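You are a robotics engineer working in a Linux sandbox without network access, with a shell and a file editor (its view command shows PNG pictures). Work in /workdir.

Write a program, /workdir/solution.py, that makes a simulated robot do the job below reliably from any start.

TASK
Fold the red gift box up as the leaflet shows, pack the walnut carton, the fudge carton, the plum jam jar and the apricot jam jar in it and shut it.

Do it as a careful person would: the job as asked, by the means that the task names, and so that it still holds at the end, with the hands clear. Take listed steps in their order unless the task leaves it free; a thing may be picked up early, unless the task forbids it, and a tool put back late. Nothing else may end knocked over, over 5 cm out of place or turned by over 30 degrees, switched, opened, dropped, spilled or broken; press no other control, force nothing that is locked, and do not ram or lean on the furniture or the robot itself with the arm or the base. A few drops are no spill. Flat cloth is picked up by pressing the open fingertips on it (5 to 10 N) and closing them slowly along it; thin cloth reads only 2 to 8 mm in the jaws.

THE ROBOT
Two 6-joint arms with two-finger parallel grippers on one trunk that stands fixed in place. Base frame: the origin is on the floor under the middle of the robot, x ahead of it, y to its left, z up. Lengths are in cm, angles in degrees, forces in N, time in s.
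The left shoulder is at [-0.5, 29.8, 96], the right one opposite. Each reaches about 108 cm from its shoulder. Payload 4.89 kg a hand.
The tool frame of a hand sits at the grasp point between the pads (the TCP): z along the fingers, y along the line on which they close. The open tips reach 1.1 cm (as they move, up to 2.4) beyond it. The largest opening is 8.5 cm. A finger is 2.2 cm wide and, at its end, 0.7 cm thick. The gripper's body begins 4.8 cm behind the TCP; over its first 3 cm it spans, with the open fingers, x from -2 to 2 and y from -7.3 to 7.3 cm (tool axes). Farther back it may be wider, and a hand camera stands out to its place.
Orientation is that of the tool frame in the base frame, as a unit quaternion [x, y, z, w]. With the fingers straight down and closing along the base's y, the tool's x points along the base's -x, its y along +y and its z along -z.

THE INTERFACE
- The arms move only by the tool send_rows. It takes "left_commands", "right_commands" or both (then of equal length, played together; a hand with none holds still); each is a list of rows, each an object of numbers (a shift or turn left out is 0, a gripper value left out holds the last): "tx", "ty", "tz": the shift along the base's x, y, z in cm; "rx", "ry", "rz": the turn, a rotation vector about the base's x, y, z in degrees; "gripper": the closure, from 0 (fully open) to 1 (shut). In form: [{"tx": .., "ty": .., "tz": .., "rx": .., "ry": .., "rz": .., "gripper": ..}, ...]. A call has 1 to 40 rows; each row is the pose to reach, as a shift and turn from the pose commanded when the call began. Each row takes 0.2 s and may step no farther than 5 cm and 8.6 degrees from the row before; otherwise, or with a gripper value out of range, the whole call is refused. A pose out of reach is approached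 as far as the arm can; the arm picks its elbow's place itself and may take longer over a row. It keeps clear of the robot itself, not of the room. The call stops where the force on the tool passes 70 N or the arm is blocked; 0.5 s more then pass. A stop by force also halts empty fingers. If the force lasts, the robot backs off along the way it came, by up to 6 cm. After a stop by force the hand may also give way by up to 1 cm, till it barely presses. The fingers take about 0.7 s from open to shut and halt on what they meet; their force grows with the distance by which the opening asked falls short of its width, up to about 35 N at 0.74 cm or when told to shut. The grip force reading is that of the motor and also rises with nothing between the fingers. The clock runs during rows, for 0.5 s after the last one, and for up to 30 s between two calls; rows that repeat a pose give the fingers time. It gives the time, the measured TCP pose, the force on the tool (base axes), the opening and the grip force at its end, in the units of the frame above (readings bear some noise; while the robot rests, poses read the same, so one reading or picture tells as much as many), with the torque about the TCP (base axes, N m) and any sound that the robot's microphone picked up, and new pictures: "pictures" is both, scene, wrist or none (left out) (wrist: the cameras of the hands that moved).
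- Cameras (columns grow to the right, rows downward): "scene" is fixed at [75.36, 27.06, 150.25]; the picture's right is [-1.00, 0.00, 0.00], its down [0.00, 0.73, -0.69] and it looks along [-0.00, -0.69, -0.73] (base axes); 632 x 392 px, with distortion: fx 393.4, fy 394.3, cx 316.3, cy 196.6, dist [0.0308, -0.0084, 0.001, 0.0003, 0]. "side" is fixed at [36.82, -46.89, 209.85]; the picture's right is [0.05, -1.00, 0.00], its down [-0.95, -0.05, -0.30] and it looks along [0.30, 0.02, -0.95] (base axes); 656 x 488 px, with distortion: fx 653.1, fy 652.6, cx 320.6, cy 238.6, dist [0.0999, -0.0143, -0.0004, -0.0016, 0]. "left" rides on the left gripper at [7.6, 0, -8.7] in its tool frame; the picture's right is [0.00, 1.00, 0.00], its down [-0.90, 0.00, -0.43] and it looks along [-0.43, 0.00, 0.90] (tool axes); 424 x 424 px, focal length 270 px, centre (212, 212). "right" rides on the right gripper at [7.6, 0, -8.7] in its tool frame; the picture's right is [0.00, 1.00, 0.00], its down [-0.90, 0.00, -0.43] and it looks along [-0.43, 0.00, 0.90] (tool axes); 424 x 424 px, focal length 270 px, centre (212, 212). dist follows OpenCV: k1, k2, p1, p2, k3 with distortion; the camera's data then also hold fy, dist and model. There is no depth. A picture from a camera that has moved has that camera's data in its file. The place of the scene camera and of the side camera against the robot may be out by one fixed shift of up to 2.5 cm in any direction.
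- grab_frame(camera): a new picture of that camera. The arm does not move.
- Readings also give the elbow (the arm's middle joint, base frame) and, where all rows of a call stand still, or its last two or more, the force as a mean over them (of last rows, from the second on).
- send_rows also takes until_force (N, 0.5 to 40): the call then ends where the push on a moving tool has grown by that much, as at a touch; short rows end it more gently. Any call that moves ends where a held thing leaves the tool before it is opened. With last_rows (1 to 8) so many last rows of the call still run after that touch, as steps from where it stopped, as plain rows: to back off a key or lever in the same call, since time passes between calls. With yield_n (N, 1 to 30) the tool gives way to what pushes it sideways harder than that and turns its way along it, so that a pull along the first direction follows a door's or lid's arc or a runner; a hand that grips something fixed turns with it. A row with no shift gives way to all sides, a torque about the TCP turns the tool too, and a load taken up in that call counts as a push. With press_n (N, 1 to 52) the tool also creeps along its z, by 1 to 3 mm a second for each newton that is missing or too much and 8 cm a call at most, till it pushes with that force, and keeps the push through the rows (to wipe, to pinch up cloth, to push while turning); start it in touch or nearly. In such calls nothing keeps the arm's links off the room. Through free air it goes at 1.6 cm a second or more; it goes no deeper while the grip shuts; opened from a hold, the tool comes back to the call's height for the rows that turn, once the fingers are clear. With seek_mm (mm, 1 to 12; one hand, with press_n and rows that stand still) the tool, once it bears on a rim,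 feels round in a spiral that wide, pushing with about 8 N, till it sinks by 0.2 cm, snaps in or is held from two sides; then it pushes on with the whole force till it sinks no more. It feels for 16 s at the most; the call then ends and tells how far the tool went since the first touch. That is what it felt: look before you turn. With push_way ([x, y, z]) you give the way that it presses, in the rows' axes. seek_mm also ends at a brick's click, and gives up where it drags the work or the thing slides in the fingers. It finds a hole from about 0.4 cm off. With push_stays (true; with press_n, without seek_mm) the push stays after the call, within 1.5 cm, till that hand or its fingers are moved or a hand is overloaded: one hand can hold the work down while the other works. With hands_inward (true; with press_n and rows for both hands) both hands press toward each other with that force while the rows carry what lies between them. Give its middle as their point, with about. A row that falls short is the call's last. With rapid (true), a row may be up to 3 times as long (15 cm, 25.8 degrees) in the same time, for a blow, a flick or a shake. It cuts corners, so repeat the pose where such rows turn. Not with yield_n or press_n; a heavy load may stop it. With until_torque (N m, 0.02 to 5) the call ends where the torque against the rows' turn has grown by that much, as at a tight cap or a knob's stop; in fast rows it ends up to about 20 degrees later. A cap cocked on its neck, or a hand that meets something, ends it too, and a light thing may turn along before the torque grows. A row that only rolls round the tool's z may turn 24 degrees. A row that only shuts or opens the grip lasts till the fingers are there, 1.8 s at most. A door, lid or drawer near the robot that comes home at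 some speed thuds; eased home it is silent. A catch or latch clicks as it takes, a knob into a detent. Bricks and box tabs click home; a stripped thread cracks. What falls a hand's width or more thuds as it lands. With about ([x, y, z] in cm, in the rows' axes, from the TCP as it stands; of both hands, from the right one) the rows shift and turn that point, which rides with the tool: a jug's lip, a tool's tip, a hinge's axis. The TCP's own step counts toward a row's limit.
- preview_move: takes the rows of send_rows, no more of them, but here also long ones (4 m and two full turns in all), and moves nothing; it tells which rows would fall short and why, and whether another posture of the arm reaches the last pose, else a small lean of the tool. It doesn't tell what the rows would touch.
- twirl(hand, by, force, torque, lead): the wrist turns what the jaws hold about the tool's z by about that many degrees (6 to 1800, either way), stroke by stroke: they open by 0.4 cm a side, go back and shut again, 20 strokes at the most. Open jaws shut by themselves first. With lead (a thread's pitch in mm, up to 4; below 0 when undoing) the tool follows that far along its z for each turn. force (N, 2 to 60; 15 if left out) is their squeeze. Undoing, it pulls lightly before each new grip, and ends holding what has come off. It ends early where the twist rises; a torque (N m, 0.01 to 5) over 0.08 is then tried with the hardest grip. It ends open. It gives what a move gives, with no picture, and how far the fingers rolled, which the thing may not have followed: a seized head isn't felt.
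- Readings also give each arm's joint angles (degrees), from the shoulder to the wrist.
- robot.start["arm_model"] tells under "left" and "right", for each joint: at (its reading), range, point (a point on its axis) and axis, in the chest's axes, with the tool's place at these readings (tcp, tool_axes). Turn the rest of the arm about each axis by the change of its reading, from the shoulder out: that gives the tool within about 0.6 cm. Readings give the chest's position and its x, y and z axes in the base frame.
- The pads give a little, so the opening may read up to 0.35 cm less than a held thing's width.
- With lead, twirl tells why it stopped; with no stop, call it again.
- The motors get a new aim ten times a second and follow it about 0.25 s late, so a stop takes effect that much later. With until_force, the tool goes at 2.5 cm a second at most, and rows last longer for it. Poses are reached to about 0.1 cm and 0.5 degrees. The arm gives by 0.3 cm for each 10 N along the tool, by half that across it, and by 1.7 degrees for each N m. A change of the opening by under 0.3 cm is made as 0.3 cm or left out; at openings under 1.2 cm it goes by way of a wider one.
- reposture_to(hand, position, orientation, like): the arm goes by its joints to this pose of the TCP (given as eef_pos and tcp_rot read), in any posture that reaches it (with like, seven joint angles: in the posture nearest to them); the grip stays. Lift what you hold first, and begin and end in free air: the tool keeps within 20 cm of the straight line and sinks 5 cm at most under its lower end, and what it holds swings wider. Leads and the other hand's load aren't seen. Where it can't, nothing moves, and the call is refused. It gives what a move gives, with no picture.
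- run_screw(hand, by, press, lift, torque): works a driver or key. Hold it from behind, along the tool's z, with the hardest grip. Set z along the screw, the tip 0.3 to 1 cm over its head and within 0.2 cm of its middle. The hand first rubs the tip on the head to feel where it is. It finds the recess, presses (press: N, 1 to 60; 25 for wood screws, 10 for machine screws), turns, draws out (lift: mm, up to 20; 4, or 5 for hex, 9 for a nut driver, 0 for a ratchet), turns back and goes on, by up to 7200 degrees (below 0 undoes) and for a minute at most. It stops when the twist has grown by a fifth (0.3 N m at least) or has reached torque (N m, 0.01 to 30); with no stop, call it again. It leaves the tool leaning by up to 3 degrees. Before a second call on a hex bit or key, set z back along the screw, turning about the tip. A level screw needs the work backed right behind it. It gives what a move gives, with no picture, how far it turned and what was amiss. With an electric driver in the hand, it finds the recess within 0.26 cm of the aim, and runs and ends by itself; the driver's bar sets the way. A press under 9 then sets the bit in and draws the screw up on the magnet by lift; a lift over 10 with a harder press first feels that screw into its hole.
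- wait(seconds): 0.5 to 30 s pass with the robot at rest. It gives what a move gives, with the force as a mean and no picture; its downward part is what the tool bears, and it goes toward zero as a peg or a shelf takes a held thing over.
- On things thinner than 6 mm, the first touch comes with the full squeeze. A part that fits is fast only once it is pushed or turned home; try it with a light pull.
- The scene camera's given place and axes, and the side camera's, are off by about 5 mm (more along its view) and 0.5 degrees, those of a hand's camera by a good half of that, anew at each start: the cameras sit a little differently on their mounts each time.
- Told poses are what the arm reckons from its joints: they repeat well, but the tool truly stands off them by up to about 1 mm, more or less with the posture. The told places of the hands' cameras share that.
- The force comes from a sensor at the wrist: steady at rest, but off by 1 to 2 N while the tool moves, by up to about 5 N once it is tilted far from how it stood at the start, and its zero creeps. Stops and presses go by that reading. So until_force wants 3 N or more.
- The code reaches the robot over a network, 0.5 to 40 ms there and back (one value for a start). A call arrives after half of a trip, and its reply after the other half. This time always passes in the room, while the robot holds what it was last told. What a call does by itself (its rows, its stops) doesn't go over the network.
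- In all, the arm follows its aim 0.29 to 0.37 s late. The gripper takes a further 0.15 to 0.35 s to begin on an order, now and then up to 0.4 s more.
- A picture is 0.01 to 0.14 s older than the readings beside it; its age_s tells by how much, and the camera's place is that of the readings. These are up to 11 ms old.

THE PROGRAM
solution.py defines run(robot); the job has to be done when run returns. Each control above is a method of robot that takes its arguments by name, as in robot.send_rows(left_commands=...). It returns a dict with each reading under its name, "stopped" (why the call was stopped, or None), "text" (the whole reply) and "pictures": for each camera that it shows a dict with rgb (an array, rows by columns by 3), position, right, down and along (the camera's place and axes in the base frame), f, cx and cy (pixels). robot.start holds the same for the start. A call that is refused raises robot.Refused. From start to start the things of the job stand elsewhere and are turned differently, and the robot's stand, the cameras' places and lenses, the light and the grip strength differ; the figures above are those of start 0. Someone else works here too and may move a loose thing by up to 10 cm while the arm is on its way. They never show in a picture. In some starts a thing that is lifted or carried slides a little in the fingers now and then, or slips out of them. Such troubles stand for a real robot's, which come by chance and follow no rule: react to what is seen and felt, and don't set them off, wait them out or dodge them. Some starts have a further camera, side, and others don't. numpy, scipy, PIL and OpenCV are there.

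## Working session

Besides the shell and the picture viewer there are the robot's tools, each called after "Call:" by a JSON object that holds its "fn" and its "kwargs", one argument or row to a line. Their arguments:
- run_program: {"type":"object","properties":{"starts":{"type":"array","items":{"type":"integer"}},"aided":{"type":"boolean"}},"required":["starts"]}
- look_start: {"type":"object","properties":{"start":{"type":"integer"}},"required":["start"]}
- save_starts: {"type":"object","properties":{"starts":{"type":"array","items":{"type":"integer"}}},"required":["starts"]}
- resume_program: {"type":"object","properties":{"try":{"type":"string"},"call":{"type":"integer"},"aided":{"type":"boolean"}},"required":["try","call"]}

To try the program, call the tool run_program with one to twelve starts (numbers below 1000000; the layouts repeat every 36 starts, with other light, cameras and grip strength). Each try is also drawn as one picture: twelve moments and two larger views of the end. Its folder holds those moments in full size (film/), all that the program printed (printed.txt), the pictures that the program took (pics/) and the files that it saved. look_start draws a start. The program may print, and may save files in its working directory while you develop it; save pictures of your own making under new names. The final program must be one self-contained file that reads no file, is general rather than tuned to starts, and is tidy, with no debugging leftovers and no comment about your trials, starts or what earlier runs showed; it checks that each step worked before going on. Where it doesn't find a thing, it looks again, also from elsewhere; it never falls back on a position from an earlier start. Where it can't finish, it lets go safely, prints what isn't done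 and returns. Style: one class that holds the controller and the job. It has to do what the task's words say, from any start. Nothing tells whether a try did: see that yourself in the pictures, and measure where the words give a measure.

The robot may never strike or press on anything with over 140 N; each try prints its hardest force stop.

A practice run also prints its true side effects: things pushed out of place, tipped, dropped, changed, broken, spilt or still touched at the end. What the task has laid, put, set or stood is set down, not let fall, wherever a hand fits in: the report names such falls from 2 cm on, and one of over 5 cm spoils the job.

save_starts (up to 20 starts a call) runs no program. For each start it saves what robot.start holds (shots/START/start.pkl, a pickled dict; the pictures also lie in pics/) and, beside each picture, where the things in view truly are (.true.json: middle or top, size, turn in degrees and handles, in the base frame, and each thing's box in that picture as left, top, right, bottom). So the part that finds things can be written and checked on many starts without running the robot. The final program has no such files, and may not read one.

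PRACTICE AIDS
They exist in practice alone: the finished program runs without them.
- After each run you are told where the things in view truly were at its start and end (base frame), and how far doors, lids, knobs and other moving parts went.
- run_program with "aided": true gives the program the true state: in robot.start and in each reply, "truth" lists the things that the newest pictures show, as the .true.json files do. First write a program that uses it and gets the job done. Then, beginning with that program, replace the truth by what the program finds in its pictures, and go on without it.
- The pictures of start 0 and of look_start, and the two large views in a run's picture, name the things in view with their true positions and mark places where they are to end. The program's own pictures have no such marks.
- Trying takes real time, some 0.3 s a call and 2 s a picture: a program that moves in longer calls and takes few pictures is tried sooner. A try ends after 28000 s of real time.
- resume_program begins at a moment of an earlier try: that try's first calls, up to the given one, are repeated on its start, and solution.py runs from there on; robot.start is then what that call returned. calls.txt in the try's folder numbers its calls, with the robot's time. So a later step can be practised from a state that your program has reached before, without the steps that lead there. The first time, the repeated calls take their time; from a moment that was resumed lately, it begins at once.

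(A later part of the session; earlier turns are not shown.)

```bash
cd /workdir; cat src/d_job.py
```

```text
    # ------------------------------------------------------------ trying and checking

    def ensure(self, what, action, done, tries=4):
        """Does an action till its check holds; after trouble it lets go and looks at the box anew."""
        trouble = 'the check failed'
        for _ in range(tries):
            if done():
                return
            try:
                action()
            except RuntimeError as error:
                trouble = error
                self.let_go()
                self.inspect({name: self.box[name] for name in FLAPS if name not in self.locked})
        if not done():
            raise RuntimeError(f'could not {what}: {trouble}')

    def let_go(self):
        """Opens both hands a little and takes them up and apart."""
        self.carrying = False
        for hand in sorted(HANDS, key=lambda h: (h in self.pressing, -self.pose(h)[0][2])):
            self.aims[hand] = self.pose(hand)
            try:
                self.grip(hand, min(self.gap(hand) + 1.5, OPEN))
                self.lift_off(hand, 28)
                self.stand_by(hand)
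            except RuntimeError:
                continue

    # ------------------------------------------------------------ moving the goods

    def grasp_pose(self, name, place, lean, floor=0.0):
        """The tool at goods that lie at (x, y, yaw), leaning about the line on which the jaws close."""
        axes = turn(Z, place[2]) @ turn(Y, -lean) @ DOWN
        tips = vec(*place[:2], TABLE + floor + (0.9 if 'carton' in name else 2.8))
        return tips - tip_length(4.3) * axes[:, 2], axes

    def least_lean(self, name):
        """How far the right hand has to lean to reach one of the goods."""
        place = self.goods[name]
        if 'jar' in name:
            place[2] = math.degrees(math.atan2(place[1] + 42, place[0])) if place[1] > -42 else 0
        for lean in (20, 27, 34, 41):
            position, axes = self.grasp_pose(name, place + (1, 0, 0), lean)
            if self.can_reach(RIGHT, (position + 12 * Z, axes), (position, axes)):
                return lean
        raise RuntimeError(f'the {name} is out of reach')

    def holds(self, name):
        return abs(self.gap(RIGHT) - GOODS[name][2][1]) < 0.45

    def pick(self, name, height):
        """Looks at one of the goods from close by, takes it and returns the tool's lean."""
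        for _ in range(6):
            if self.is_inside(name):
                raise RuntimeError(f'the {name} lies in the box')
            lean, before = self.least_lean(name), self.goods[name].copy()
            position, axes = self.grasp_pose(name, before, lean)
            self.travel(RIGHT, position + 8 * Z - 3 * axes[:, 2], axes, OPEN, height)
            if not self.spot(name, [self.snap(RIGHT)]):
                self.search(name)
                continue
            if np.linalg.norm(self.goods[name][:2] - before[:2]) > 1.5:
                continue
            if 'jar' in name:
                self.goods[name][2] = before[2]
            position, axes = self.grasp_pose(name, self.goods[name], lean)
            self.reach({RIGHT: (position + 3.5 * Z, axes, 7.2)})
            if not self.move(RIGHT, (position,), until_force=6):
                self.grip(RIGHT, SHUT)
                if self.holds(name):
                    self.carrying = True
                    return lean
            self.grip(RIGHT, 7.2)
        raise RuntimeError(f'the {name} could not be gripped')

    def headroom(self, name, start, end):
        """How high a load has to be carried to clear the other goods between two places."""
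        way = [start[:2] + (end[:2] - start[:2]) * k for k in np.linspace(0, 1, 30)]
        return 1.2 + max([GOODS[other][2][2] for other, place in self.goods.items()
                          if other != name and np.linalg.norm(way - place[:2], axis=1).min() < 8] + [CARD])

    def carry(self, name, *way):
        self.move(RIGHT, *way, STILL, step=2.5, twist=6.0)
        if not self.holds(name):
            raise RuntimeError(f'the {name} slipped out of the fingers')

    def set_down(self, name, position, gap):
        """Lowers the load till it stands, and lets go of it."""
        self.carrying = False
        self.move(RIGHT, (position - 0.6 * Z,), until_force=4, step=0.4)
        if not self.holds(name):
            raise RuntimeError(f'the {name} slipped out of the fingers')
        self.grip(RIGHT, gap)
        self.lift_off(RIGHT, 10)

    def put_aside(self, name):
        lean = self.pick(name, 14)
        start = self.goods[name]
        others = [place[:2] for other, place in self.goods.items() if other != name]
        free = [spot for spot in SHELF if all(np.linalg.norm(spot - place) > 8.4 for place in others)]
        spot = min(free, key=lambda s: self.headroom(name, start, s))
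        lift = self.headroom(name, start, spot) * Z
        position, axes = self.grasp_pose(name, vec(*spot, 0), lean)
        self.carry(name, (self.aims[RIGHT][0] + lift,), (position + lift, axes), (position + 1.2 * Z,))
        self.set_down(name, position, 7.2)
        self.goods[name] = vec(*spot, 0)

    def in_the_way(self, name):
        x, y, _ = self.goods[name]
        return y > -66 and (x < 81 or y > -47.5)

    def clear_work_place(self):
        for name in reversed(GOODS):
            self.ensure(f'put the {name} aside', lambda: self.put_aside(name), lambda: not self.in_the_way(name))

    # ------------------------------------------------------------ creasing the blank

    def off_place(self, place=WORK_PLACE):
        return math.hypot(self.box['x'] - place['x'], self.box['y'] - place['y'])

    def in_place(self, place):
        return self.off_place(place) < 1.5 and abs(self.box['yaw'] - place['yaw']) < 5

    def slide_blank(self):
        """Draws the blank toward the work place under the open fingertips, which slip a little on it."""
        shift = vec(WORK_PLACE['x'] + 3.5 - self.box['x'], WORK_PLACE['y'] - self.box['y'], 0)
        stroke = shift * min(1.4, 10 / np.linalg.norm(shift))
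        start = self.at(1, 0, CARD + tip_length(OPEN) + 0.4) - stroke * 0.15
        self.travel(RIGHT, start, self.box_axes() @ DOWN, OPEN)
        self.press_down(RIGHT, 8, rows=5)
        self.move(RIGHT, (self.aims[RIGHT][0] + stroke,), step=0.8, press_n=8, push_way=[0, 0, -1])
        self.lift_off(RIGHT)
        self.box.update(x=self.box['x'] + 0.65 * stroke[0], y=self.box['y'] + 0.65 * stroke[1])
        self.inspect(eyes={RIGHT: (-6, -6, 40)})

    def hold(self, hand, u, v, tilt=25, gap=4.3, force=42):
        """Presses the blank on the table, the hand leaning to its own side, and keeps the push."""
        side = SIDE[hand]
        axes = turn(Z, side * max(side * self.box['yaw'], 0)) @ turn(X, -tilt * side) @ turn(Z, -90 * side) @ DOWN
        tips = self.at(u, v * side, CARD + 0.4 + FINGER * math.sin(math.radians(tilt)))
        self.travel(hand, tips - tip_length(gap) * axes[:, 2], axes, gap, 19)
        self.hold_down(hand, force)

    def pry(self, hand, flap, u, v, radius, end, dwell=0):
        """Lifts a flat flap by the friction of a finger's side on its edge, then pushes it on from below."""
        outward = self.box_axes() @ vec(*PANELS[flap][2], 0)
        edge = self.at(u, v, TIP)
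        self.travel(hand, edge + (FINGER + 0.5) * outward, tool_axes(-Z, np.cross(outward, Z)), SHUT)
        flat = bool(self.box[flap] < 8)
        if flat and not self.bear_on(hand, -outward, 14, 1.6):
            raise RuntimeError(f'the edge of the {flap} was not felt')
        start = self.aims[hand][0] if flat else edge + (FINGER - 0.2) * outward

        def arc(angle, bite):
            along, up = (radius - bite) * heading(angle)
            return start + (along - radius) * outward + up * Z

        lift = [(4, 0.05), (10, 0.1), (17, 0.17), (24, 0.22), (30, 0.27), (30, 0.27), (30, -0.8), (12, -0.8), (1, -0.8)]
        push = [(1, -0.8), (1, 0.1), (1, 0.1), (8, 0.2), (16, 0.25), (24, 0.3), (32, 0.3)]
        way = [arc(*point) for point in lift * flat + push]
        way += list(np.linspace(way[-1], arc(end, 0.3 if end < 60 else 1.2), 2 if end < 60 else 5)[1:])
        self.move(hand, *[(point,) for point in way])
        if dwell:
            self.dwell(dwell)
        self.move(hand, (way[-1] + (1.5 if end < 60 else 4.5) * outward,))
        self.lift_off(hand)

    def lift_front_wall(self):
        self.hold(LEFT, 5, 3.5, tilt=30)
        self.pry(RIGHT, 'front wall', -12.7, 3.5, 6.55, 102, dwell=1)
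        self.lift_off(LEFT)
        self.inspect({'front wall': 55})

    def front_pinch(self, angle, v):
        tips, panel = self.on_panel('front wall', -10.0, v, {'front wall': angle})
        axes = tool_axes(panel[:, 0], -panel[:, 2])
        return tips - TIP * axes[:, 2], axes

    def take_front_wall(self, v):
        """Pinches the front wall with the right hand and stands it up."""
        now = max(self.box['front wall'], 45)
        position, axes = self.front_pinch(now, v)
        self.travel(RIGHT, position - 4 * axes[:, 2], axes, 4.3, 18)
        self.move(RIGHT, (position,), STILL)
        self.grip(RIGHT, SHUT)
        if not 0.12 < self.gap(RIGHT) < 0.7:
            raise RuntimeError('the front wall is not between the fingers')
        self.move(RIGHT, *[self.front_pinch(a, v) for a in np.linspace(now, 88, 5)[1:]])

    def square_up(self):
        """Takes the blank to the work place by its front wall and sets that crease."""
        self.stand_by(LEFT)
        self.take_front_wall(-3)
        self.box.update(WORK_PLACE)
        self.move(RIGHT, self.front_pinch(90, -3), step=1.5, twist=3.0)
        self.move(RIGHT, *[self.front_pinch(a, -3) for a in (97, 105)])
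        self.dwell(7)
        self.move(RIGHT, *[self.front_pinch(a, -3) for a in (90, 80, 70, 60)])
        self.grip(RIGHT, 3.4)
        self.back_off(RIGHT, 4)
        self.inspect({'front wall': 60})

    def lift_inner_wall(self, hand):
        self.hold(OTHER[hand], 0.5, 3.5)
        self.pry(hand, f'{hand} inner wall', 0, 23.45 * SIDE[hand], 6.33, 45)
        self.lift_off(OTHER[hand])
        self.inspect({f'{hand} inner wall': 15})

    def fold_back_ear(self, hand):
        self.hold(OTHER[hand], 8.6, 3, tilt=30)
        self.pry(hand, f'{hand} back ear', 8.6, 15.15 * SIDE[hand], 5.65, 102, dwell=6)
        self.lift_off(OTHER[hand])
        self.inspect({f'{hand} back ear': 62})

    def fold_front_ear(self, hand):
        """Sweeps a fingertip from outside round the ear, which stands off the table with the front wall."""
        self.hold(OTHER[hand], 1, 3.5)
        way = [self.at(u, v * SIDE[hand], 3.6 + TIP)
               for u, v in ((-12.5, 13.5), (-7, 13.5), (-4.5, 12.5), (-3.5, 11), (-3.5, 10.1), (-3.5, 14))]
        self.travel(hand, way[0], self.box_axes() @ turn(Z, -45 * SIDE[hand]) @ DOWN, SHUT)
        self.move(hand, *[(point,) for point in way[1:-1]], step=1.5)
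        self.dwell(6)
        self.move(hand, (way[-1],))
        self.lift_off(hand)
        self.lift_off(OTHER[hand])
        self.inspect({f'{hand} front ear': 59})

    def draw_back_wall(self, hand, angles, gap, radius, lean=0.0, inset=0.0, run_up=0.0):
        """Draws the back wall up with a fingertip that sweeps along the upper edge of its ear."""
        way = []
        for angle in np.linspace(*angles, int((angles[1] - angles[0]) / 8)):
            forward, up = heading(np.interp(angle, [60, 110], [0, lean]))
            fingers, closing = vec(up, 0, -forward), vec(forward, 0, up)
            u, w = vec(6.15, HALF) + radius * heading(angle)
            v = (10.75 - np.interp(angle, [65, 105], [0, inset])) * SIDE[hand]
            place = vec(u, v, w) - tip_length(gap) * fingers + (-gap / 2 if gap else 0.47) * closing
            way.append((self.at(*place), self.box_axes() @ tool_axes(fingers, closing * SIDE[hand])))
        self.travel(hand, way[0][0] + run_up * self.box_axes() @ X, way[0][1], gap, 16)
        self.move(hand, *way, step=0.6)

    def crease_back_wall(self):
        self.hold(LEFT, -1.5, 2, gap=0.8, force=40)
        self.draw_back_wall(RIGHT, (10 + min(self.box['back wall'], 35), 112), SHUT, 6.35, lean=20, run_up=1.0)
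        self.dwell(8)
        self.move(RIGHT, (self.aims[RIGHT][0] + vec(-1, -1, 4),))
        self.move(RIGHT, (self.aims[RIGHT][0] + vec(-2, -6, 6),))
        self.lift_off(LEFT, 19)
        self.inspect({'back wall': 38})

    def side_pose(self, hand, slope, tips, gap, u=0.0):
        """The tool pointing inward and down across a side wall; tips is (outward, up)."""
        axes = self.box_axes() @ turn(X, -SIDE[hand] * (90 - slope)) @ DOWN
        return self.at(u, tips[0] * SIDE[hand], tips[1]) - tip_length(gap) * axes[:, 2], axes, gap

    def side_wall_point(self, outer, rim, inner, depth):
        """(outward, up) of a point on the inner wall, given the three creases of a side."""
        return vec(9.8, HALF) + 6.63 * heading(outer) + 0.69 * heading(outer + rim) + depth * heading(outer + rim + inner)

    def crease_outer_wall(self, hand):
        """Gets a finger under the lifted inner wall, takes it loosely and leads the whole side upright."""
        def scoop(v, w):
            return self.side_pose(hand, 45, vec(v, w) + 2.15 * heading(135), 4.3)

        def lead(angle, gap=1.3):
            tips = self.side_wall_point(angle, 7, 17, 3) + 0.6 * heading(angle + 100)
            return self.side_pose(hand, np.interp(angle, [23, 100], [45, 100]), tips, gap)

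        self.hold(OTHER[hand], -1.2, 2.5, tilt=25 if hand == RIGHT else 12, gap=0.8, force=40)
        now = self.box[f'{hand} outer wall']
        if now < 8:
            now = 23
            tips = self.side_wall_point(now, 5, 17, 3)
            self.travel(hand, *scoop(24, 0.55))
            self.move(hand, scoop(22, 0.55), scoop(21.2, 1.5), self.side_pose(hand, 45, tips, 4.3), step=1.5)
        else:
            position, axes, gap = lead(now, 4.3)
            self.travel(hand, position - 5 * axes[:, 2], axes, gap, 22)
            self.move(hand, (position,), step=1.5)
        self.move(hand, (None, None, 1.3), STILL, STILL)
        self.move(hand, *[lead(a) for a in np.linspace(now + 7, 103, 8)])
        self.dwell(9)
        self.move(hand, lead(85), lead(72), lead(60), (None, None, 3.0))
        self.back_off(hand, 5)
        self.rise(hand, 20)
        self.lift_off(OTHER[hand], 20)
        self.inspect({f'{hand} outer wall': 53})

    def crease(self, flap, least, action, *args):
        self.ensure(f'crease the {flap}', lambda: action(*args), lambda: self.box[flap] > least)

    def crease_blank(self):
        """Brings the blank to the work place and bends each crease, so that the walls go up together."""
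        self.ensure('draw the blank closer', self.slide_blank, lambda: self.off_place() < 5.8, 6)
        self.crease('front wall', 35, self.lift_front_wall)
        self.ensure('square up the blank', self.square_up, lambda: self.in_place(WORK_PLACE) and self.box['front wall'] > 52)
        for hand in HANDS:
            self.crease(f'{hand} inner wall', 9, self.lift_inner_wall, hand)
            self.crease(f'{hand} back ear', 52, self.fold_back_ear, hand)
            self.crease(f'{hand} front ear', 50, self.fold_front_ear, hand)
        self.crease('back wall', 28, self.crease_back_wall)
        for hand in (RIGHT, LEFT):
            self.crease(f'{hand} outer wall', 46, self.crease_outer_wall, hand)

    # ------------------------------------------------------------ making the tray

    def stand_walls_up(self):
        """Stands front and back wall up; the left hand ends pressing on their two left ears."""
        self.take_front_wall(-5.5)
        self.draw_back_wall(LEFT, (self.box['back wall'] + 7, 116), 7.0, 6.55, inset=1.25)
        self.hold_down(LEFT, 30)
        self.grip(RIGHT, 2.5)
        self.rise(RIGHT, 20)
        self.box.update({'front wall': 89, 'back wall': 88})
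        self.box.update({f'{hand} {ear} ear': 84 for hand in HANDS for ear in ('front', 'back')})

    def book_pose(self, hand, outer, rim, inner, depth):
        """The jaws astride a side wall's rim, one tip on the outer wall and one on the inner."""
        inside = self.side_wall_point(outer, rim, inner, depth) + HALF * heading(outer + rim + inner - 90)
        outside = vec(9.8, HALF) + 5.2 * heading(outer) + HALF * heading(outer - 90)
        across = inside - outside
        slope, gap = math.degrees(math.atan2(across[1], across[0])) % 360 - 90, np.linalg.norm(across)
        if slope < 25:
            slope, gap = 25, 5.3
        elif slope > 90:
            slope, gap = 90, -across[0]
        return self.side_pose(hand, slope, inside - gap / 2 * heading(slope + 90), gap, u=0.8)

    def roll_side(self, hand):
        """Lifts a side wall from below and shuts it over its ears like a book."""
        self.inspect({f'{hand} outer wall': 40}, {hand: BLANK_EYES[hand]})
        if self.box[f'{hand} outer wall'] < 25:
            raise RuntimeError(f'the ears have pushed the {hand} wall down')
        way = [self.side_pose(hand, 35, tips, SHUT, u=0.8) for tips in ((23, 3.8), (20.3, 3.8), (17.7, 7.6))]
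        way += [self.book_pose(hand, *creases) for creases in (
            (50, 5, 20, 4.5), (65, 15, 28, 5.2), (72, 22, 34, 5.5), (78, 30, 40, 5.6), (84, 35, 48, 5.6),
            (88, 40, 55, 5.6), (90, 47, 61, 5.6), (91, 54, 68, 5.6), (91, 61, 75, 5.6), (91, 68, 82, 5.5),
            (91, 74, 90, 5.3), (91, 78, 96, 5.0))]
        self.travel(hand, *way[0], 18)
        self.move(hand, *way[1:], step=1.0, twist=5.0)

    def lock_side(self, hand):
        """With the wall loose between the fingers, presses its rim with the palm and squeezes till the tabs click."""
        axes = self.box_axes() @ turn(Y, -35) @ DOWN
        self.move(hand, (self.at(2, 9.47 * SIDE[hand], 2.5) - TIP * axes[:, 2], axes))
        for force in (25, 45, 15, 35):
            self.press_down(hand, force)
            self.grip(hand, SHUT)
            if self.heard.count('click') >= 2:
                self.box.update({name: 90 for name in TRAY if name.startswith(hand)})
                return
            self.grip(hand, 1.5)
        raise RuntimeError(f'the tabs of the {hand} wall did not click')

    def make_tray(self):
        self.stand_walls_up()
        self.heard = ''
        self.roll_side(RIGHT)
        self.lock_side(RIGHT)
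        self.lift_off(LEFT, 20)
        self.heard = ''
        self.roll_side(LEFT)
        self.lock_side(LEFT)
        for hand in HANDS:
            self.grip(hand, 2.1)
            self.lift_off(hand, 20)
        self.inspect({'front wall': 90, 'back wall': 90}, TRAY_EYES)
        if any(abs(self.box[wall] - 90) > 8 for wall in ('front wall', 'back wall', 'left outer wall', 'right outer wall')):
            raise RuntimeError('the walls do not stand upright')
        self.locked = dict.fromkeys(TRAY, 90.0)

    def move_tray(self):
        """Takes the tray by its right wall to its place."""
        def on_wall():
            axes = self.box_axes() @ turn(Y, -20) @ DOWN
            return self.at(-1, -9.47, 4.5) - TIP * axes[:, 2], axes

        position, axes = on_wall()
        self.travel(RIGHT, position + 4 * Z, axes, 3.6, 22)
        if self.move(RIGHT, (position,), until_force=6):
            raise RuntimeError('the fingers met the rim')
        self.grip(RIGHT, SHUT)
        if not 0.5 < self.gap(RIGHT) < 1.4:
            raise RuntimeError('the right wall is not between the fingers')
        self.box.update(TRAY_PLACE)
        self.move(RIGHT, on_wall(), STILL, step=1.0, twist=3.0)
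        self.grip(RIGHT, 2.6)
        self.lift_off(RIGHT, 20)
        self.inspect()

    def place_tray(self):
        self.ensure('bring the box to its place', self.move_tray, lambda: self.in_place(TRAY_PLACE))

    # ------------------------------------------------------------ packing

    def in_box(self, name):
        """(u, v) of one of the goods."""
        return (self.box_axes().T @ (vec(*self.goods[name][:2], TABLE) - self.at(0, 0, 0)))[:2]

    def is_inside(self, name):
        u, v = self.in_box(name)
        return bool(self.locked) and abs(u) < 6 and abs(v) < 9

    def is_packed(self, name):
        u, v = self.in_box(name)
        return abs(u) < 4.2 and abs(v - PACKED_AT[name][1]) < (0.7 if 'carton' in name else 6)

    def lift_in(self, name, u, v):
        """Carries one of the goods low over the table, then over the right wall, and sets it down in the box."""
        if self.least_lean(name) > 20:
            self.put_aside(name)
        gate = self.at(-2, -24, 0)
        self.travel(RIGHT, gate + 16 * Z, self.box_axes() @ turn(Y, -20) @ DOWN, OPEN, 22)
        lean = self.pick(name, 14)
        lift = self.headroom(name, self.goods[name], gate) * Z
        outside, axes = self.grasp_pose(name, vec(*gate[:2], self.box['yaw']), lean)
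        place = vec(*self.at(u, v, 0)[:2], self.box['yaw'])
        inside, _ = self.grasp_pose(name, place, lean, CARD)
        self.carry(name, (self.aims[RIGHT][0] + lift,), (outside + lift, axes))
        self.carry(name, (outside + 9 * Z,), (inside + 9 * Z,))
        if self.move(RIGHT, (inside + 1.5 * Z,), until_force=8):
            self.rise(RIGHT, 10)
            raise RuntimeError(f'the {name} met something on the way into the box')
        self.set_down(name, inside, GOODS[name][2][1] + 0.9)
        self.goods[name] = place

    def push_to_wall(self, name):
        """Slides a carton to its side wall, where the open hand has no room."""
        (u, v), goal = self.in_box(name), PACKED_AT[name][1]
        side, axes = np.sign(goal), self.box_axes() @ turn(Y, -20) @ DOWN

        def tips(across, w):
            return self.at(u, across, w) - TIP * axes[:, 2], axes, SHUT

        behind = np.clip(v - 3.5 * side, -2.4, 2.4)
        self.travel(RIGHT, *tips(behind, 6), 10)
        if self.move(RIGHT, tips(behind, 1.3), until_force=6):
            raise RuntimeError(f'there is no room behind the {name}')
        self.move(RIGHT, tips(goal - 3.1 * side, 1.3), tips(side, 1.3), tips(side, 8), step=1.5)

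    def find_packed(self, name):
        """Looks for one of the goods in the box and, if it isn't there, on the table."""
        self.move(RIGHT, (self.at(-5, 0, 16),))
        for eye in ((-7, 0, 34), (-5, 6, 32), (-5, -6, 32)):
            if self.spot(name, self.inspect(eyes={RIGHT: eye}), CARD):
                return
        self.search(name)

    def put_in(self, name):
        u, v = PACKED_AT[name]
        if not self.is_inside(name):
            self.lift_in(name, u, np.clip(v, -2.3, 2.3))
        if 'carton' in name:
            self.push_to_wall(name)
        self.find_packed(name)

    def pack(self):
        for name in GOODS:
            self.place_tray()
            self.stand_by(LEFT)
            self.ensure(f'pack the {name}', lambda: self.put_in(name), lambda: self.is_packed(name), 6)

    # ------------------------------------------------------------ shutting

    def crease_tuck(self):
        """Bends the tuck flap forward with the end of the shut fingers on its upper edge."""
        def on_edge(angle, sink=0.0):
            axes = self.box_axes() @ turn(Y, -0.24 * angle) @ DOWN
            return self.on_panel('tuck', 30.7, -3, {'tuck': angle})[0] - (TIP - sink) * axes[:, 2], axes

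        now = self.box['tuck']
        position, axes = on_edge(now)
        self.travel(RIGHT, position + Z, axes, SHUT, 29)
        if not self.move(RIGHT, (position - 0.6 * Z,), until_force=3, step=0.4):
            raise RuntimeError('the edge of the tuck flap was not felt')
        self.move(RIGHT, *[on_edge(now + a, sink) for a, sink in ((8, 0.25), (16, 0.25), (24, 0.2), (32, 0.1))], step=0.6)
        self.move(RIGHT, *[on_edge(a) for a in np.linspace(min(now + 40, 104), 104, 9)])
        self.dwell(7)
        self.move(RIGHT, on_edge(90), on_edge(75), on_edge(60), on_edge(60, -4))
        self.inspect({'tuck': 61})

    def wing_pose(self, hand, wing, lid, back=0.0):
        """The tool at a wing's front corner, slanted so that it passes under the tuck flap."""
        tips, panel = self.on_panel(f'{hand} wing', 20.0, 12.2 * SIDE[hand], {f'{hand} wing': wing, 'lid': lid})
        axes = tool_axes(-panel @ vec(*heading(33 * SIDE[hand]), 0), -SIDE[hand] * panel[:, 2])
        return tips - (TIP + back) * axes[:, 2], axes

    def start_wings(self):
        """Folds both wings in and lowers the lid by them till they are between the side walls."""
        lid = self.box['lid']
        wings = {hand: self.box[f'{hand} wing'] if lid < 10 else 76 for hand in HANDS}
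        for hand in HANDS:
            self.travel(hand, *self.wing_pose(hand, wings[hand], lid, 5), 4.3, 28)
        self.play({hand: [self.wing_pose(hand, wings[hand], lid), STILL] for hand in HANDS})
        self.play({hand: [(None, None, SHUT)] for hand in HANDS})
        if not all(0.12 < self.gap(hand) < 0.7 for hand in HANDS):
            raise RuntimeError('a wing is not between the fingers')
        self.play({hand: [self.wing_pose(hand, a, lid) for a in np.linspace(wings[hand], 96, 13)] for hand in HANDS})
        if self.play({hand: [self.wing_pose(hand, 96, a) for a in np.linspace(lid, 50, 13)] for hand in HANDS},
                     until_force=15):
            raise RuntimeError('the wings caught on the side walls')
        self.dwell(7)
        self.play({hand: [(None, None, 2.6), STILL, self.wing_pose(hand, 96, 50, 4)] for hand in HANDS})
        for hand in HANDS:
            position, axes = self.aims[hand]
            aside = self.box_axes() @ Y * SIDE[hand]
            steeper = turn(self.box_axes() @ Y, 12) @ axes
            self.move(hand, (position + 3 * aside,), (position + 9 * aside + Z, steeper), (position + 12 * aside + 12 * Z,))
        self.inspect({'lid': 26, 'left wing': 82, 'right wing': 82})

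    def wings_are_in(self):
        return self.box['lid'] > 17 and all(self.box[f'{hand} wing'] > 68 for hand in HANDS)

    def lid_pose(self, lid, tuck, lean=None, gap=None):
        """The jaws astride the lid's front crease, one tip on the lid and one on the tuck flap."""
        crease = vec(6.15, 6.55 + HALF) + 12 * heading(lid + 90)
        upper = crease - 2.5 * heading(lid + 90) + HALF * heading(lid)
        lower = crease + 3.8 * heading(lid + tuck + 90) + HALF * heading(lid + tuck)
        if lean is None:
            lean, gap = math.degrees(math.atan2(*(upper - lower)[::-1])), np.linalg.norm(upper - lower)
        forward, up = heading(lean)
        axes = self.box_axes() @ tool_axes(vec(up, 0, -forward), -vec(forward, 0, up))
        u, w = upper - gap / 2 * heading(lean)
        return self.at(u, 0, w) - tip_length(gap) * axes[:, 2], axes, gap

    def hold_tray(self):
        """Both fingertips of the left hand press on the left rim, so that the box can neither slide nor turn."""
        axes = self.box_axes() @ turn(X, -20) @ turn(Z, -90) @ DOWN
        self.travel(LEFT, self.at(-1, 13, 12) - tip_length(7) * axes[:, 2], axes, 7, 22)
        self.reach({LEFT: (self.at(-1, 10.4, 7.1) - tip_length(7) * axes[:, 2], axes)}, step=2.0)
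        self.hold_down(LEFT, 40)

    def shut_lid(self):
        """Curls the tuck flap in behind the front wall and presses the lid home."""
        self.hold_tray()
        lid = min(self.box['lid'] - 5, 50)
        self.travel(RIGHT, *self.lid_pose(lid, 60, 0, 8.4), 27)
        lower = [self.lid_pose(a, 60, 0, 8.4) for a in np.linspace(lid, 55, 26)]
        meet = [self.lid_pose(54, 60, 0, gap) for gap in np.repeat(np.linspace(8.4, 5.7, 9), 2)]
        curl = [self.lid_pose(54, a) for a in (62, 70, 80, 90, 100, 107, 113, 113)]
        enter = [self.lid_pose(*angles) for angles in ((57, 113), (60, 113), (63, 112), (66, 110))]
        press = [self.lid_pose(a, 90, 20, gap) for a, gap in ((66, 5), (67, 6), (68, 7), (75, 7), (82, 7), (90, 7))]
        for way in (lower, meet, curl, enter, press):
            if self.move(RIGHT, *way, twist=3.0, until_force=20):
                raise RuntimeError('the lid caught on the way')
        self.dwell(8)
        self.rise(RIGHT, 18)
        self.lift_off(LEFT, 18)
        self.inspect({'lid': 88, 'tuck': 92})

    def shut(self):
        self.place_tray()
        self.crease('tuck', 48, self.crease_tuck)
        self.ensure('fold the wings in', self.start_wings, self.wings_are_in)
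        self.ensure('shut the lid', self.shut_lid, lambda: self.box['lid'] > 83)

    # ------------------------------------------------------------ the job

    def run(self):
        steps = [
            ('finding the things', self.survey),
            ('clearing the work place', self.clear_work_place),
            ('creasing the box', self.crease_blank),
            ('folding the box up', self.make_tray),
            ('packing', self.pack),
            ('shutting the box', self.shut),
        ]
        for index, (_, step) in enumerate(steps):
            try:
                step()
            except (RuntimeError, self.robot.Refused) as error:
                self.let_go()
                print(f'Stopped: {error}. Not done: {", ".join(name for name, _ in steps[index:])}.')
                return
        for hand in HANDS:
            self.stand_by(hand)
        print('The gift box is folded, packed and shut.')


def run(robot):
    GiftBoxPacker(robot).run()
```

```bash
cd /workdir; cat src/c_vision.py; cat src/z_debug.py; cat dev/x1.py
```

```text
    # ------------------------------------------------------------ model of the box

    def placements(self, box):
        """Rotation and shift that take each panel from the flat blank to the base frame."""
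        placed = {'bottom': (turn(Z, box['yaw']), vec(box['x'], box['y'], TABLE + HALF))}
        for name in FLAPS:
            parent, crease, (du, dv), _ = PANELS[name]
            axes, shift = placed[parent]
            fold, pivot = turn(vec(dv, -du, 0), box[name]), vec(*crease, 0)
            placed[name] = axes @ fold, shift + axes @ (pivot - fold @ pivot)
        return placed

    def on_panel(self, name, u, v, angles):
        """A point of a panel and the panel's axes, with some creases at other angles."""
        axes, shift = self.placements({**self.box, **angles})[name]
        return shift + axes @ vec(u, v, 0), axes

    def box_axes(self):
        return turn(Z, self.box['yaw'])

    def at(self, u, v, w):
        return vec(self.box['x'], self.box['y'], TABLE) + self.box_axes() @ vec(u, v, w)

    # ------------------------------------------------------------ pictures

    def make_view(self, hand, picture):
        """A wrist picture, balanced on its grey parts and split into red, dark and the rest."""
        rgb = np.asarray(picture['rgb'], np.float32)
        high, low = rgb.max(2), rgb.min(2)
        grey = (high - low < 0.25 * high) & (low > 70) & (high < 245)
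        if grey.sum() > 500:
            cast = np.median(rgb[grey] / rgb[grey].mean(1, keepdims=True), 0)
            rgb = rgb / cast.astype(np.float32)
        soft = cv2.GaussianBlur(rgb, (0, 0), 0.8)
        hue, saturation, value = cv2.split(cv2.cvtColor(soft, cv2.COLOR_RGB2HSV))
        saturation[saturation * value < 12] = 0
        red = (saturation > 0.33) & ((hue < 13) | (hue > 340))
        return dict(
            hand=hand, hue=hue, saturation=saturation, red=red, blind=(value < 45) & ~red,
            redness=soft[..., 0] - np.maximum(soft[..., 1], soft[..., 2]),
            position=vec(*picture['position']), f=picture['f'], centre=vec(picture['cx'], picture['cy']) - 0.5,
            axes=np.column_stack([picture['right'], picture['down'], picture['along']]))

    def look(self, sights):
        """Takes the hands' cameras to {hand: (place, point to look at, roll)} and returns their views."""
        targets = {}
        for hand, (eye, target, roll) in sights.items():
            axes = tool_axes(vec(*target) - eye, turn(Z, roll) @ Y) @ turn(Z, 90) @ CAMERA_AXES.T
            targets[hand] = (eye - axes @ CAMERA_AT, axes, OPEN)
            self.rise(hand, 22)
        self.reach(targets)
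        return [self.snap(hand) for hand in sights]

    def snap(self, hand):
        return self.make_view(hand, self.robot.grab_frame(camera=hand)['pictures'][hand])

    def camera(self, view, mounts=None):
        """Place and axes of a view's camera, corrected for how it sits on its mount."""
        mount = (mounts or self.mounts)[view['hand']]
        return view['position'] + view['axes'] @ mount[:3], view['axes'] @ cv2.Rodrigues(np.radians(mount[3:]))[0]

    def project(self, view, points, mounts=None):
        position, axes = self.camera(view, mounts)
        local = (points - position) @ axes
        return view['centre'] + view['f'] * local[..., :2] / np.maximum(local[..., 2:], 1.0)

    def unproject(self, view, pixels, height):
        """Where the rays through some pixels meet a level plane over the table."""
        position, axes = self.camera(view)
        flat = (np.atleast_2d(pixels) - view['centre']) / view['f']
        rays = np.column_stack([flat, np.ones(len(flat))]) @ axes.T
        return position + rays * (TABLE + height - position[2]) / np.minimum(rays[:, 2:], -0.05)

    # ------------------------------------------------------------ finding the box

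    def silhouette(self, view, placed, scale=1.0):
        mask = np.zeros([int(n * scale) for n in view['red'].shape], np.uint8)
        outlines = [shift + np.array(PANELS[name][3]) @ axes[:, :2].T for name, (axes, shift) in placed.items()]
        pixels = (self.project(view, np.vstack(outlines)) + 0.5) * scale - 0.5
        for corners in np.split(pixels, np.cumsum([len(o) for o in outlines])[:-1]):
            cv2.fillConvexPoly(mask, np.round(corners * 8).astype(np.int32), 1, shift=3)
        return mask

    def mismatch(self, views, box):
        """Share of the seen area where the model and the red in the pictures disagree."""
        placed, wrong, total = self.placements(box), 0, 1
        for view in views:
            model = self.silhouette(view, placed, 0.5).astype(bool)
            red, seen = view['red'][::2, ::2], ~view['blind'][::2, ::2]
            wrong += np.count_nonzero((model ^ red) & seen)
            total += np.count_nonzero(red)
        return wrong / total

    def rough_place(self, views, box):
        """Slides and turns the model till it covers the red best."""
        best = self.mismatch(views, box)
        for step in (4, 2, 1, 0.5):
            for _ in range(8):
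                trials = [{**box, key: box[key] + sign * step * (3 if key == 'yaw' else 1)}
                          for key in PLACE for sign in (1, -1)]
                scores = [self.mismatch(views, trial) for trial in trials]
                if min(scores) >= best:
                    break
                best, box = min(scores), trials[int(np.argmin(scores))]
        return box

    def rough_angles(self, views, box, flaps):
        """Tries each flap over its whole range; without clear evidence it keeps its angle."""
        for name in flaps:
            angles = [box[name]] + list(range(0, 105, 8))
            scores = [self.mismatch(views, {**box, name: a}) + 2e-5 * abs(a - box[name]) for a in angles]
            box = {**box, name: angles[int(np.argmin(scores))]}
        return box

    def edge_points(self, view, box, reach):
        """Points on the model's outline with their normals, the red edges found there, and how many show."""
        placed = self.placements(box)
        eye, mask = self.camera(view)[0], self.silhouette(view, placed)
        names, points, tangents = [], [], []
        for name, (axes, shift) in placed.items():
            corners = np.column_stack([PANELS[name][3], np.zeros(len(PANELS[name][3]))])
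            local_eye = (eye - shift) @ axes
            for a, b in zip(corners, np.roll(corners, -1, 0)):
                outward = np.cross(b - a, Z)
                outward *= np.sign(outward @ (a - corners.mean(0)))
                face = np.sign(local_eye[2]) * (-1 if outward @ (local_eye - a) > 0 else 1)
                count = int(np.linalg.norm(b - a) / 0.6)
                for k in range(1, count):
                    names.append(name)
                    points.append(a + (b - a) * k / count + Z * face * HALF)
                    tangents.append(unit(b - a))
        names, points = np.array(names), np.array(points)
        pixels = self.project(view, self.carry_points(placed, names, points))
        along = self.project(view, self.carry_points(placed, names, points + 0.1 * np.array(tangents))) - pixels
        normals = along[:, ::-1] * (1, -1) / (np.linalg.norm(along, axis=1, keepdims=True) + 1e-9)

        def sample(image, offsets):
            grid = (pixels[:, None] + normals[:, None] * np.asarray(offsets)[:, None]).astype(np.float32)
            return cv2.remap(image.astype(np.float32), grid[..., 0], grid[..., 1], cv2.INTER_LINEAR,
                             borderMode=cv2.BORDER_CONSTANT, borderValue=math.nan)

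        normals *= np.where(sample(mask, [3]) > 0.5, -1, 1)
        usable = (sample(mask, [-3.5])[:, 0] > 0.5) & (sample(mask, [2, 3.5, 5]).max(1) < 0.5)
        showing = np.count_nonzero(usable & (sample(view['blind'], [-3, 3]).max(1) < 0.5))
        offsets = np.arange(-reach - 2.5, reach + 2.6, 0.5)
        redness, red, blind = (sample(view[key], offsets) for key in ('redness', 'red', 'blind'))
        drop = np.nan_to_num(redness[:, 3:-7] - redness[:, 7:-3])
        valid = (red[:, :-10] > 0.5) & (red[:, 10:] < 0.5) & (blind[:, 10:] < 0.5)
        best = np.argmax(valid * drop / (1 + (offsets[5:-5] / reach) ** 2), 1)
        rows = np.arange(len(best))
        usable &= valid[rows, best] & (drop[rows, best] > 8)
        inside, outside = redness[rows, best], redness[rows, best + 10]
        window = redness[rows[:, None], best[:, None] + np.arange(11)]
        share = np.clip((window - outside[:, None]) / np.maximum(inside - outside, 1)[:, None], 0, 1)
        found = offsets[best] + 0.5 * (share.sum(1) - 0.5)
        usable &= np.isfinite(found)
        return names[usable], points[usable], normals[usable], (pixels + normals * found[:, None])[usable], showing

    def carry_points(self, placed, names, points):
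        carried = np.empty_like(points)
        for name, (axes, shift) in placed.items():
            chosen = names == name
            carried[chosen] = shift + points[chosen] @ axes.T
        return carried

    def fine_fit(self, views, box, flaps, calibrate=False):
        """Fits place, crease angles and, if asked, the cameras' mounts to the red edges.

        Also gives the share of the outline that agrees, in the view where it is least."""
        keys = PLACE + list(flaps)
        hands = HANDS if calibrate else ()
        prior = np.concatenate([[box[key] for key in keys]] + [np.zeros(6) for _ in hands])
        slack = np.concatenate([[5, 5, 15], np.full(len(flaps), 4.0)] + [[0.1] * 3 + [0.1] * 3 for _ in hands])
        state = np.concatenate([prior[:len(keys)]] + [self.mounts[hand] for hand in hands])

        def unpack(x):
            return {**box, **dict(zip(keys, x))}, {**self.mounts, **dict(zip(hands, x[len(keys):].reshape(-1, 6)))}

        def errors(x):
            trial, mounts = unpack(x)
            placed = self.placements(trial)
            return np.concatenate([
                ((self.project(view, self.carry_points(placed, names, points), mounts) - found) * normals).sum(1)
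                for view, (names, points, normals, found, _) in zip(views, edges)])

        for reach, tolerance in ((12, 4), (8, 2), (5, 1), (3, 0.6), (3, 0.6)):
            edges = [self.edge_points(view, unpack(state)[0], reach) for view in views]
            for _ in range(2):
                error = errors(state)
                slope = np.column_stack([(errors(state + 0.01 * e) - error) / 0.01 for e in np.eye(len(state))])
                weighted = slope.T / (1 + (error / tolerance) ** 2)
                state = state - np.linalg.solve(weighted @ slope + np.diag(slack ** -2.0),
                                                weighted @ error + (state - prior) / slack ** 2)
            self.mounts = unpack(state)[1]
        close = np.split(np.abs(errors(state)) < 2, np.cumsum([len(edge[0]) for edge in edges])[:-1])
        return unpack(state)[0], min((hits.sum() + 1) / (edge[4] + 10) for hits, edge in zip(close, edges))

    def first_guess(self, views):
        """The flat blank, from the middle of the largest red patch and a sweep through all turns."""
        patches = []
        for view in views:
            count, labels, stats, middles = cv2.connectedComponentsWithStats(view['red'].astype(np.uint8))
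            patches += [(stats[k, cv2.CC_STAT_AREA], self.unproject(view, middles[k], 0)[0]) for k in range(1, count)]
        if not patches:
            return None
        middle = max(patches, key=lambda patch: patch[0])[1]
        guesses = []
        for yaw in range(-180, 180, 30):
            x, y = middle[:2] - 5 * heading(yaw)
            guesses.append(self.rough_place(views, dict.fromkeys(FLAPS, 0.0) | dict(x=x, y=y, yaw=yaw)))
        return min(guesses, key=lambda guess: self.mismatch(views, guess))

    def survey(self):
        """Finds the blank and the goods, and how the two cameras sit on their mounts."""
        for lift in (0, 3, 6):
            self.stand_by(RIGHT)
            views = self.look({LEFT: (vec(66, -8, 113 + lift), (82, -26, TABLE), 0)})
            self.stand_by(LEFT)
            for eye, target, roll in SURVEY:
                views += self.look({RIGHT: (vec(*eye) + lift * Z, target, roll)})
            self.mounts = {hand: np.zeros(6) for hand in HANDS}
            guess = self.first_guess(views[-1:]) or self.first_guess(views)
            if guess:
                self.box, agreement = self.fine_fit(views, self.rough_place(views, guess), [], calibrate=True)
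                if agreement > 0.7:
                    for name in GOODS:
                        if not self.spot(name, views[1:]):
                            self.search(name)
                    return
        raise RuntimeError('the flat box is not to be seen')

    def inspect(self, expected=None, eyes=None):
        """Looks at the box and brings its model up to date; expected holds the flaps that were worked on."""
        expected, eyes = expected or {}, eyes or (LID_EYES if self.locked else BLANK_EYES)
        loose = [name for name in FLAPS if name not in self.locked]
        for attempt, offset in enumerate((vec(0, 0, 0), vec(-4, 2, 4), vec(3, -2, 6))):
            middle, target = self.at(0, 0, 0), self.at(6, 0, 6 if self.locked else 0)
            views = self.look({hand: (middle + eye + offset * (1, SIDE[hand], 1), target + 0.15 * eye[1] * Y, 0)
                               for hand, eye in eyes.items()})
            box = {**self.box, **expected, **self.locked}
            for flaps in (expected, loose if attempt else expected):
                box = self.rough_place(views, self.rough_angles(views, box, flaps))
            box, agreement = self.fine_fit(views, box, loose)
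            if agreement > 0.62:
                self.box = box
                return views
        raise RuntimeError('the box does not look as it should')

    # ------------------------------------------------------------ finding the goods

    def patches(self, view, name):
        """Outlines of the whole patches that have the colour of one of the goods."""
        (low, high), saturations = GOODS[name][:2]
        for least in saturations:
            mask = ((view['saturation'] > least) & (view['hue'] > low) & (view['hue'] < high)).astype(np.uint8)
            mask = cv2.morphologyEx(mask, cv2.MORPH_CLOSE, np.ones((3, 3), np.uint8))
            mask = cv2.morphologyEx(mask, cv2.MORPH_OPEN, np.ones((5, 5) if 'jar' in name else (3, 3), np.uint8))
            for contour in cv2.findContours(mask, cv2.RETR_EXTERNAL, cv2.CHAIN_APPROX_NONE)[0]:
                if cv2.contourArea(cv2.convexHull(contour)) > 150 and 1 < contour.min() and contour.max() < len(mask) - 2:
                    yield contour[:, 0].astype(float)

    def find_in_view(self, view, name, floor):
        """Fits a carton's or jar's shape to each patch of its colour: [(misfit, (x, y, yaw))], best first."""
        size, lower = GOODS[name][2:]
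        ways = np.array([heading(a) for a in range(0, 360, 15)])
        ring = ways if 'jar' in name else np.array([(1, 1), (1, -1), (-1, -1), (-1, 1)])
        shape = np.array([(*(p * size[:2] / 2), floor + h) for p in ring for h in (lower, size[2])])
        fits = []
        for pixels in self.patches(view, name):
            support = (pixels @ ways.T).max(0)

            def errors(x):
                corners = self.project(view, shape @ turn(Z, x[2]).T + vec(x[0], x[1], TABLE))
                return np.append((corners @ ways.T).max(0) + x[3] - support, 2 * x[3])

            x, y, _ = self.unproject(view, pixels.mean(0), floor + (lower + size[2]) / 2)[0]
            fit = min((least_squares(errors, [x, y, yaw, 0], max_nfev=15) for yaw in (-60, 0, 60)), key=lambda f: f.cost)
            x, y, yaw, _ = fit.x
            misfit = np.sqrt(np.mean(fit.fun ** 2)) * np.linalg.norm(vec(x, y, TABLE) - view['position']) / view['f']
            if y < 18 and ('jar' in name or self.shows_label(view, vec(x, y, TABLE + floor + size[2]))):
                fits.append((misfit, vec(x, y, (yaw + 90) % 180 - 90 if 'carton' in name else 0)))
        return sorted(fits, key=lambda fit: fit[0])

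    def shows_label(self, view, top):
        column, row = np.round(self.project(view, top)).astype(int)
        patch = np.s_[max(row - 4, 0):row + 5, max(column - 4, 0):column + 5]
        return np.count_nonzero((view['saturation'][patch] < 0.3) & ~view['blind'][patch]) > 50

    def spot(self, name, views, floor=0.0):
        """Notes where one of the goods lies if a view shows it."""
        fits = [fit for view in views for fit in self.find_in_view(view, name, floor) if fit[0] < 0.32]
        if fits:
            self.goods[name] = min(fits, key=lambda fit: fit[0])[1]
        return bool(fits)

    def search(self, name):
        """Looks for one of the goods round the place where it was last seen, then all over the table."""
        sights = list(SURVEY) + [((60, -62, 112), (76, -70, TABLE), 0), ((66, -8, 112), (78, 0, TABLE), 20)]
        if name in self.goods:
            sights.sort(key=lambda sight: np.linalg.norm(self.goods[name][:2] - sight[1][:2]))
        for eye, target, roll in sights:
            if self.spot(name, self.look({RIGHT: (vec(*eye), target, roll)})):
                return
        raise RuntimeError(f'the {name} is not to be seen')


import pickle, sys, time, traceback
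np.set_printoptions(suppress=True, precision=2, linewidth=200)
_AB = lambda n: 'lid' if n == 'lid' else ''.join(w[0] for w in n.replace('wall top', 'rim').replace('lid wing', 'wing').replace('tuck flap','tuck').split())


class Spy:
    def __init__(s, r):
        s._r = r; s.start = r.start; s.Refused = r.Refused; s.n = 0; s.t = 0; s.truth = {}; s.fresh = {}; s.f = open('log.txt', 'w')
    def log(s, *a):
        print(f'#{s.n} {s.t:.0f}s', *a, file=s.f, flush=True)
    def peek(s, tag='', cams=('scene', 'side')):
        s.fresh = {}
        for c in cams:
            if c in s.start['pictures'] or c in HANDS or c == 'scene': s.grab_frame(camera=c)
        b = s.fresh.get('red gift box') or s.fresh.get('red gift box inside')
        s.log('PEEK', tag, (b['centre'], b['yaw'] + 90, b.get('tilt')) if b else '', *[f"{_AB(n[13:])}={t['now']:.1f}" for n, t in sorted(s.fresh.items()) if n.startswith('red') and 'now' in t])
    def __getattr__(s, n):
        def f(**k):
            o = getattr(s._r, n)(**k); s.n += 1; s.t = o.get('time', s.t)
            for t in o.get('truth', []) or []:
                s.truth[t['name']] = s.fresh[t['name']] = t
            if n in ('send_rows', 'wait'):
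                ex = [l for l in o['text'].split('\n') if l.strip() and not re.match(r'(stops so far|time|left_|right_|chest|left joints|right joints|stopped)', l)]
                hs = [h for h in HANDS if h + '_commands' in k]
                opt = {a: b for a, b in k.items() if 'commands' not in a and a != 'push_way'}
                s.log('  .', opt or '', *[f"{h[0]}[{len(k[h+'_commands'])}] {vec(*o[h+'_eef_pos'])} F{vec(*o[h+'_contact_force']).round(1)} g{o[h+'_finger_gap']}" for h in hs],
                      *[f"({h[0]}F{vec(*o[h+'_contact_force']).round(0)})" for h in HANDS if h not in hs and np.linalg.norm(o[h+'_contact_force']) > 8],
                      'STOP ' + o['stopped'][:90] if o['stopped'] else '', *['TEXT ' + l[:200] for l in ex])
            if o.get('stopped') and 'left the tool' in o['stopped']: s.log('LEFT-TOOL')
            return o
        return f


def _wrap(name):
    inner = getattr(GiftBoxPacker, name)
    def f(self, *a, **k):
        r = self.robot
        if name not in ('inspect', 'spot', 'fine_fit'):
            r.log('>', name, *[x for x in a if isinstance(x, (str, int, float))])
            r.states[r.n] = pickle.dumps({x: getattr(self, x) for x in vars(self) if x not in ('robot', 'reply', 'aims')}); pickle.dump(r.states, open('states.pkl', 'wb'))
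        if name == 'inspect': r.fresh = {}
        try:
            o = inner(self, *a, **k)
        except RuntimeError as e:
            if not getattr(e, 'told', 0):
                r.log('!!', name, e); print(f'#{r.n} !!', name, *[x for x in a if isinstance(x, str)], e); e.told = 1
            raise
        if name == 'fine_fit': r.agree = o[1]; r.fit = o[0]
        if name in ('inspect', 'survey'):
            T = {_AB(n[13:]): t['now'] for n, t in r.fresh.items() if n.startswith('red') and 'now' in t}; b = r.fresh.get('red gift box')
            r.log('SEE', f'{r.agree:.2f}', vec(*[self.box[x] for x in PLACE]), (b['centre'][:2], b['yaw'] + 90) if b else '',
                  *[f"{_AB(n)}={self.box[n]:.0f}" + (f"/{T[_AB(n)]:.0f}" if _AB(n) in T else '') for n in FLAPS if n not in self.locked and (abs(self.box[n]) > 3 or abs(T.get(_AB(n), 0)) > 3)])
            if name == 'survey': r.log('mounts', self.mounts)
        if name == 'spot':
            t = r.truth.get(a[0]); r.log('SPOT', a[0], o and self.goods[a[0]], (t['centre'], (t['yaw'] + 180) % 180 - 90, t['tilt']) if t else '')
        return o
    setattr(GiftBoxPacker, name, f)


for _n in ('survey inspect spot fine_fit search put_aside pick slide_blank lift_front_wall square_up lift_inner_wall fold_back_ear fold_front_ear '
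           'crease_back_wall crease_outer_wall stand_walls_up roll_side lock_side put_in move_tray lift_in push_to_wall crease_tuck start_wings shut_lid let_go '
           'clear_work_place crease_blank make_tray pack shut').split() + list(globals().get('EXTRA', [])):
    if hasattr(GiftBoxPacker, _n): _wrap(_n)


def run(robot):
    r = Spy(robot); r.states = {}
    g = GiftBoxPacker(r)
    if 'RESUME' in globals():
        r.n = RESUME['call']; vars(g).update(pickle.loads(RESUME['state'])); exec(RESUME['code'], {**globals(), 'g': g, 'r': r})
    else:
        g.run()
g.pressing={LEFT:30}; self=g; hand=RIGHT
C=('right','scene')
way = [self.side_pose(hand, 35, tips, SHUT, u=0.8) for tips in ((23, 3.8), (19.5, 3.8), (16.5, 6.3))]
self.travel(hand, *way[0], 18)
self.move(hand,*way[1:],step=1.0,twist=5.0)
for ph in ([(55,3,17,1.8),(75,3,17,1.6),(90,5,17,1.5)],[(91,25,20,1.5),(91,50,20,1.7)],[(91,72,22,2.0),(91,88,25,2.5)],[(91,88,32,4.0),(91,88,42,5.0),(91,88,52,5.3)],[(91,68,82,5.5),(91,74,90,5.3)],[(91,78,96,5.0)]):
    self.move(hand,*[self.book_pose(hand,*c) for c in ph],step=1.0,twist=5.0)
    r.peek(str(ph[-1]),cams=C)
axes = self.box_axes() @ turn(Y, -35) @ DOWN
self.move(hand, (self.at(2, 9.47 * SIDE[hand], 2.7) - TIP * axes[:, 2], axes)); r.peek('leaned',cams=C)
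self.grip(hand,SHUT); r.peek('shut',cams=C)
self.grip(hand,0.85); r.log(self.reply['right_grasp_force'])
r.peek('closed',cams=C)
for f in (8,20,35,50):
    self.press_down(hand,f); r.log(self.reply['right_grasp_force'])
    r.peek('press %d'%f,cams=C)
    if 'click' in self.heard: break
```

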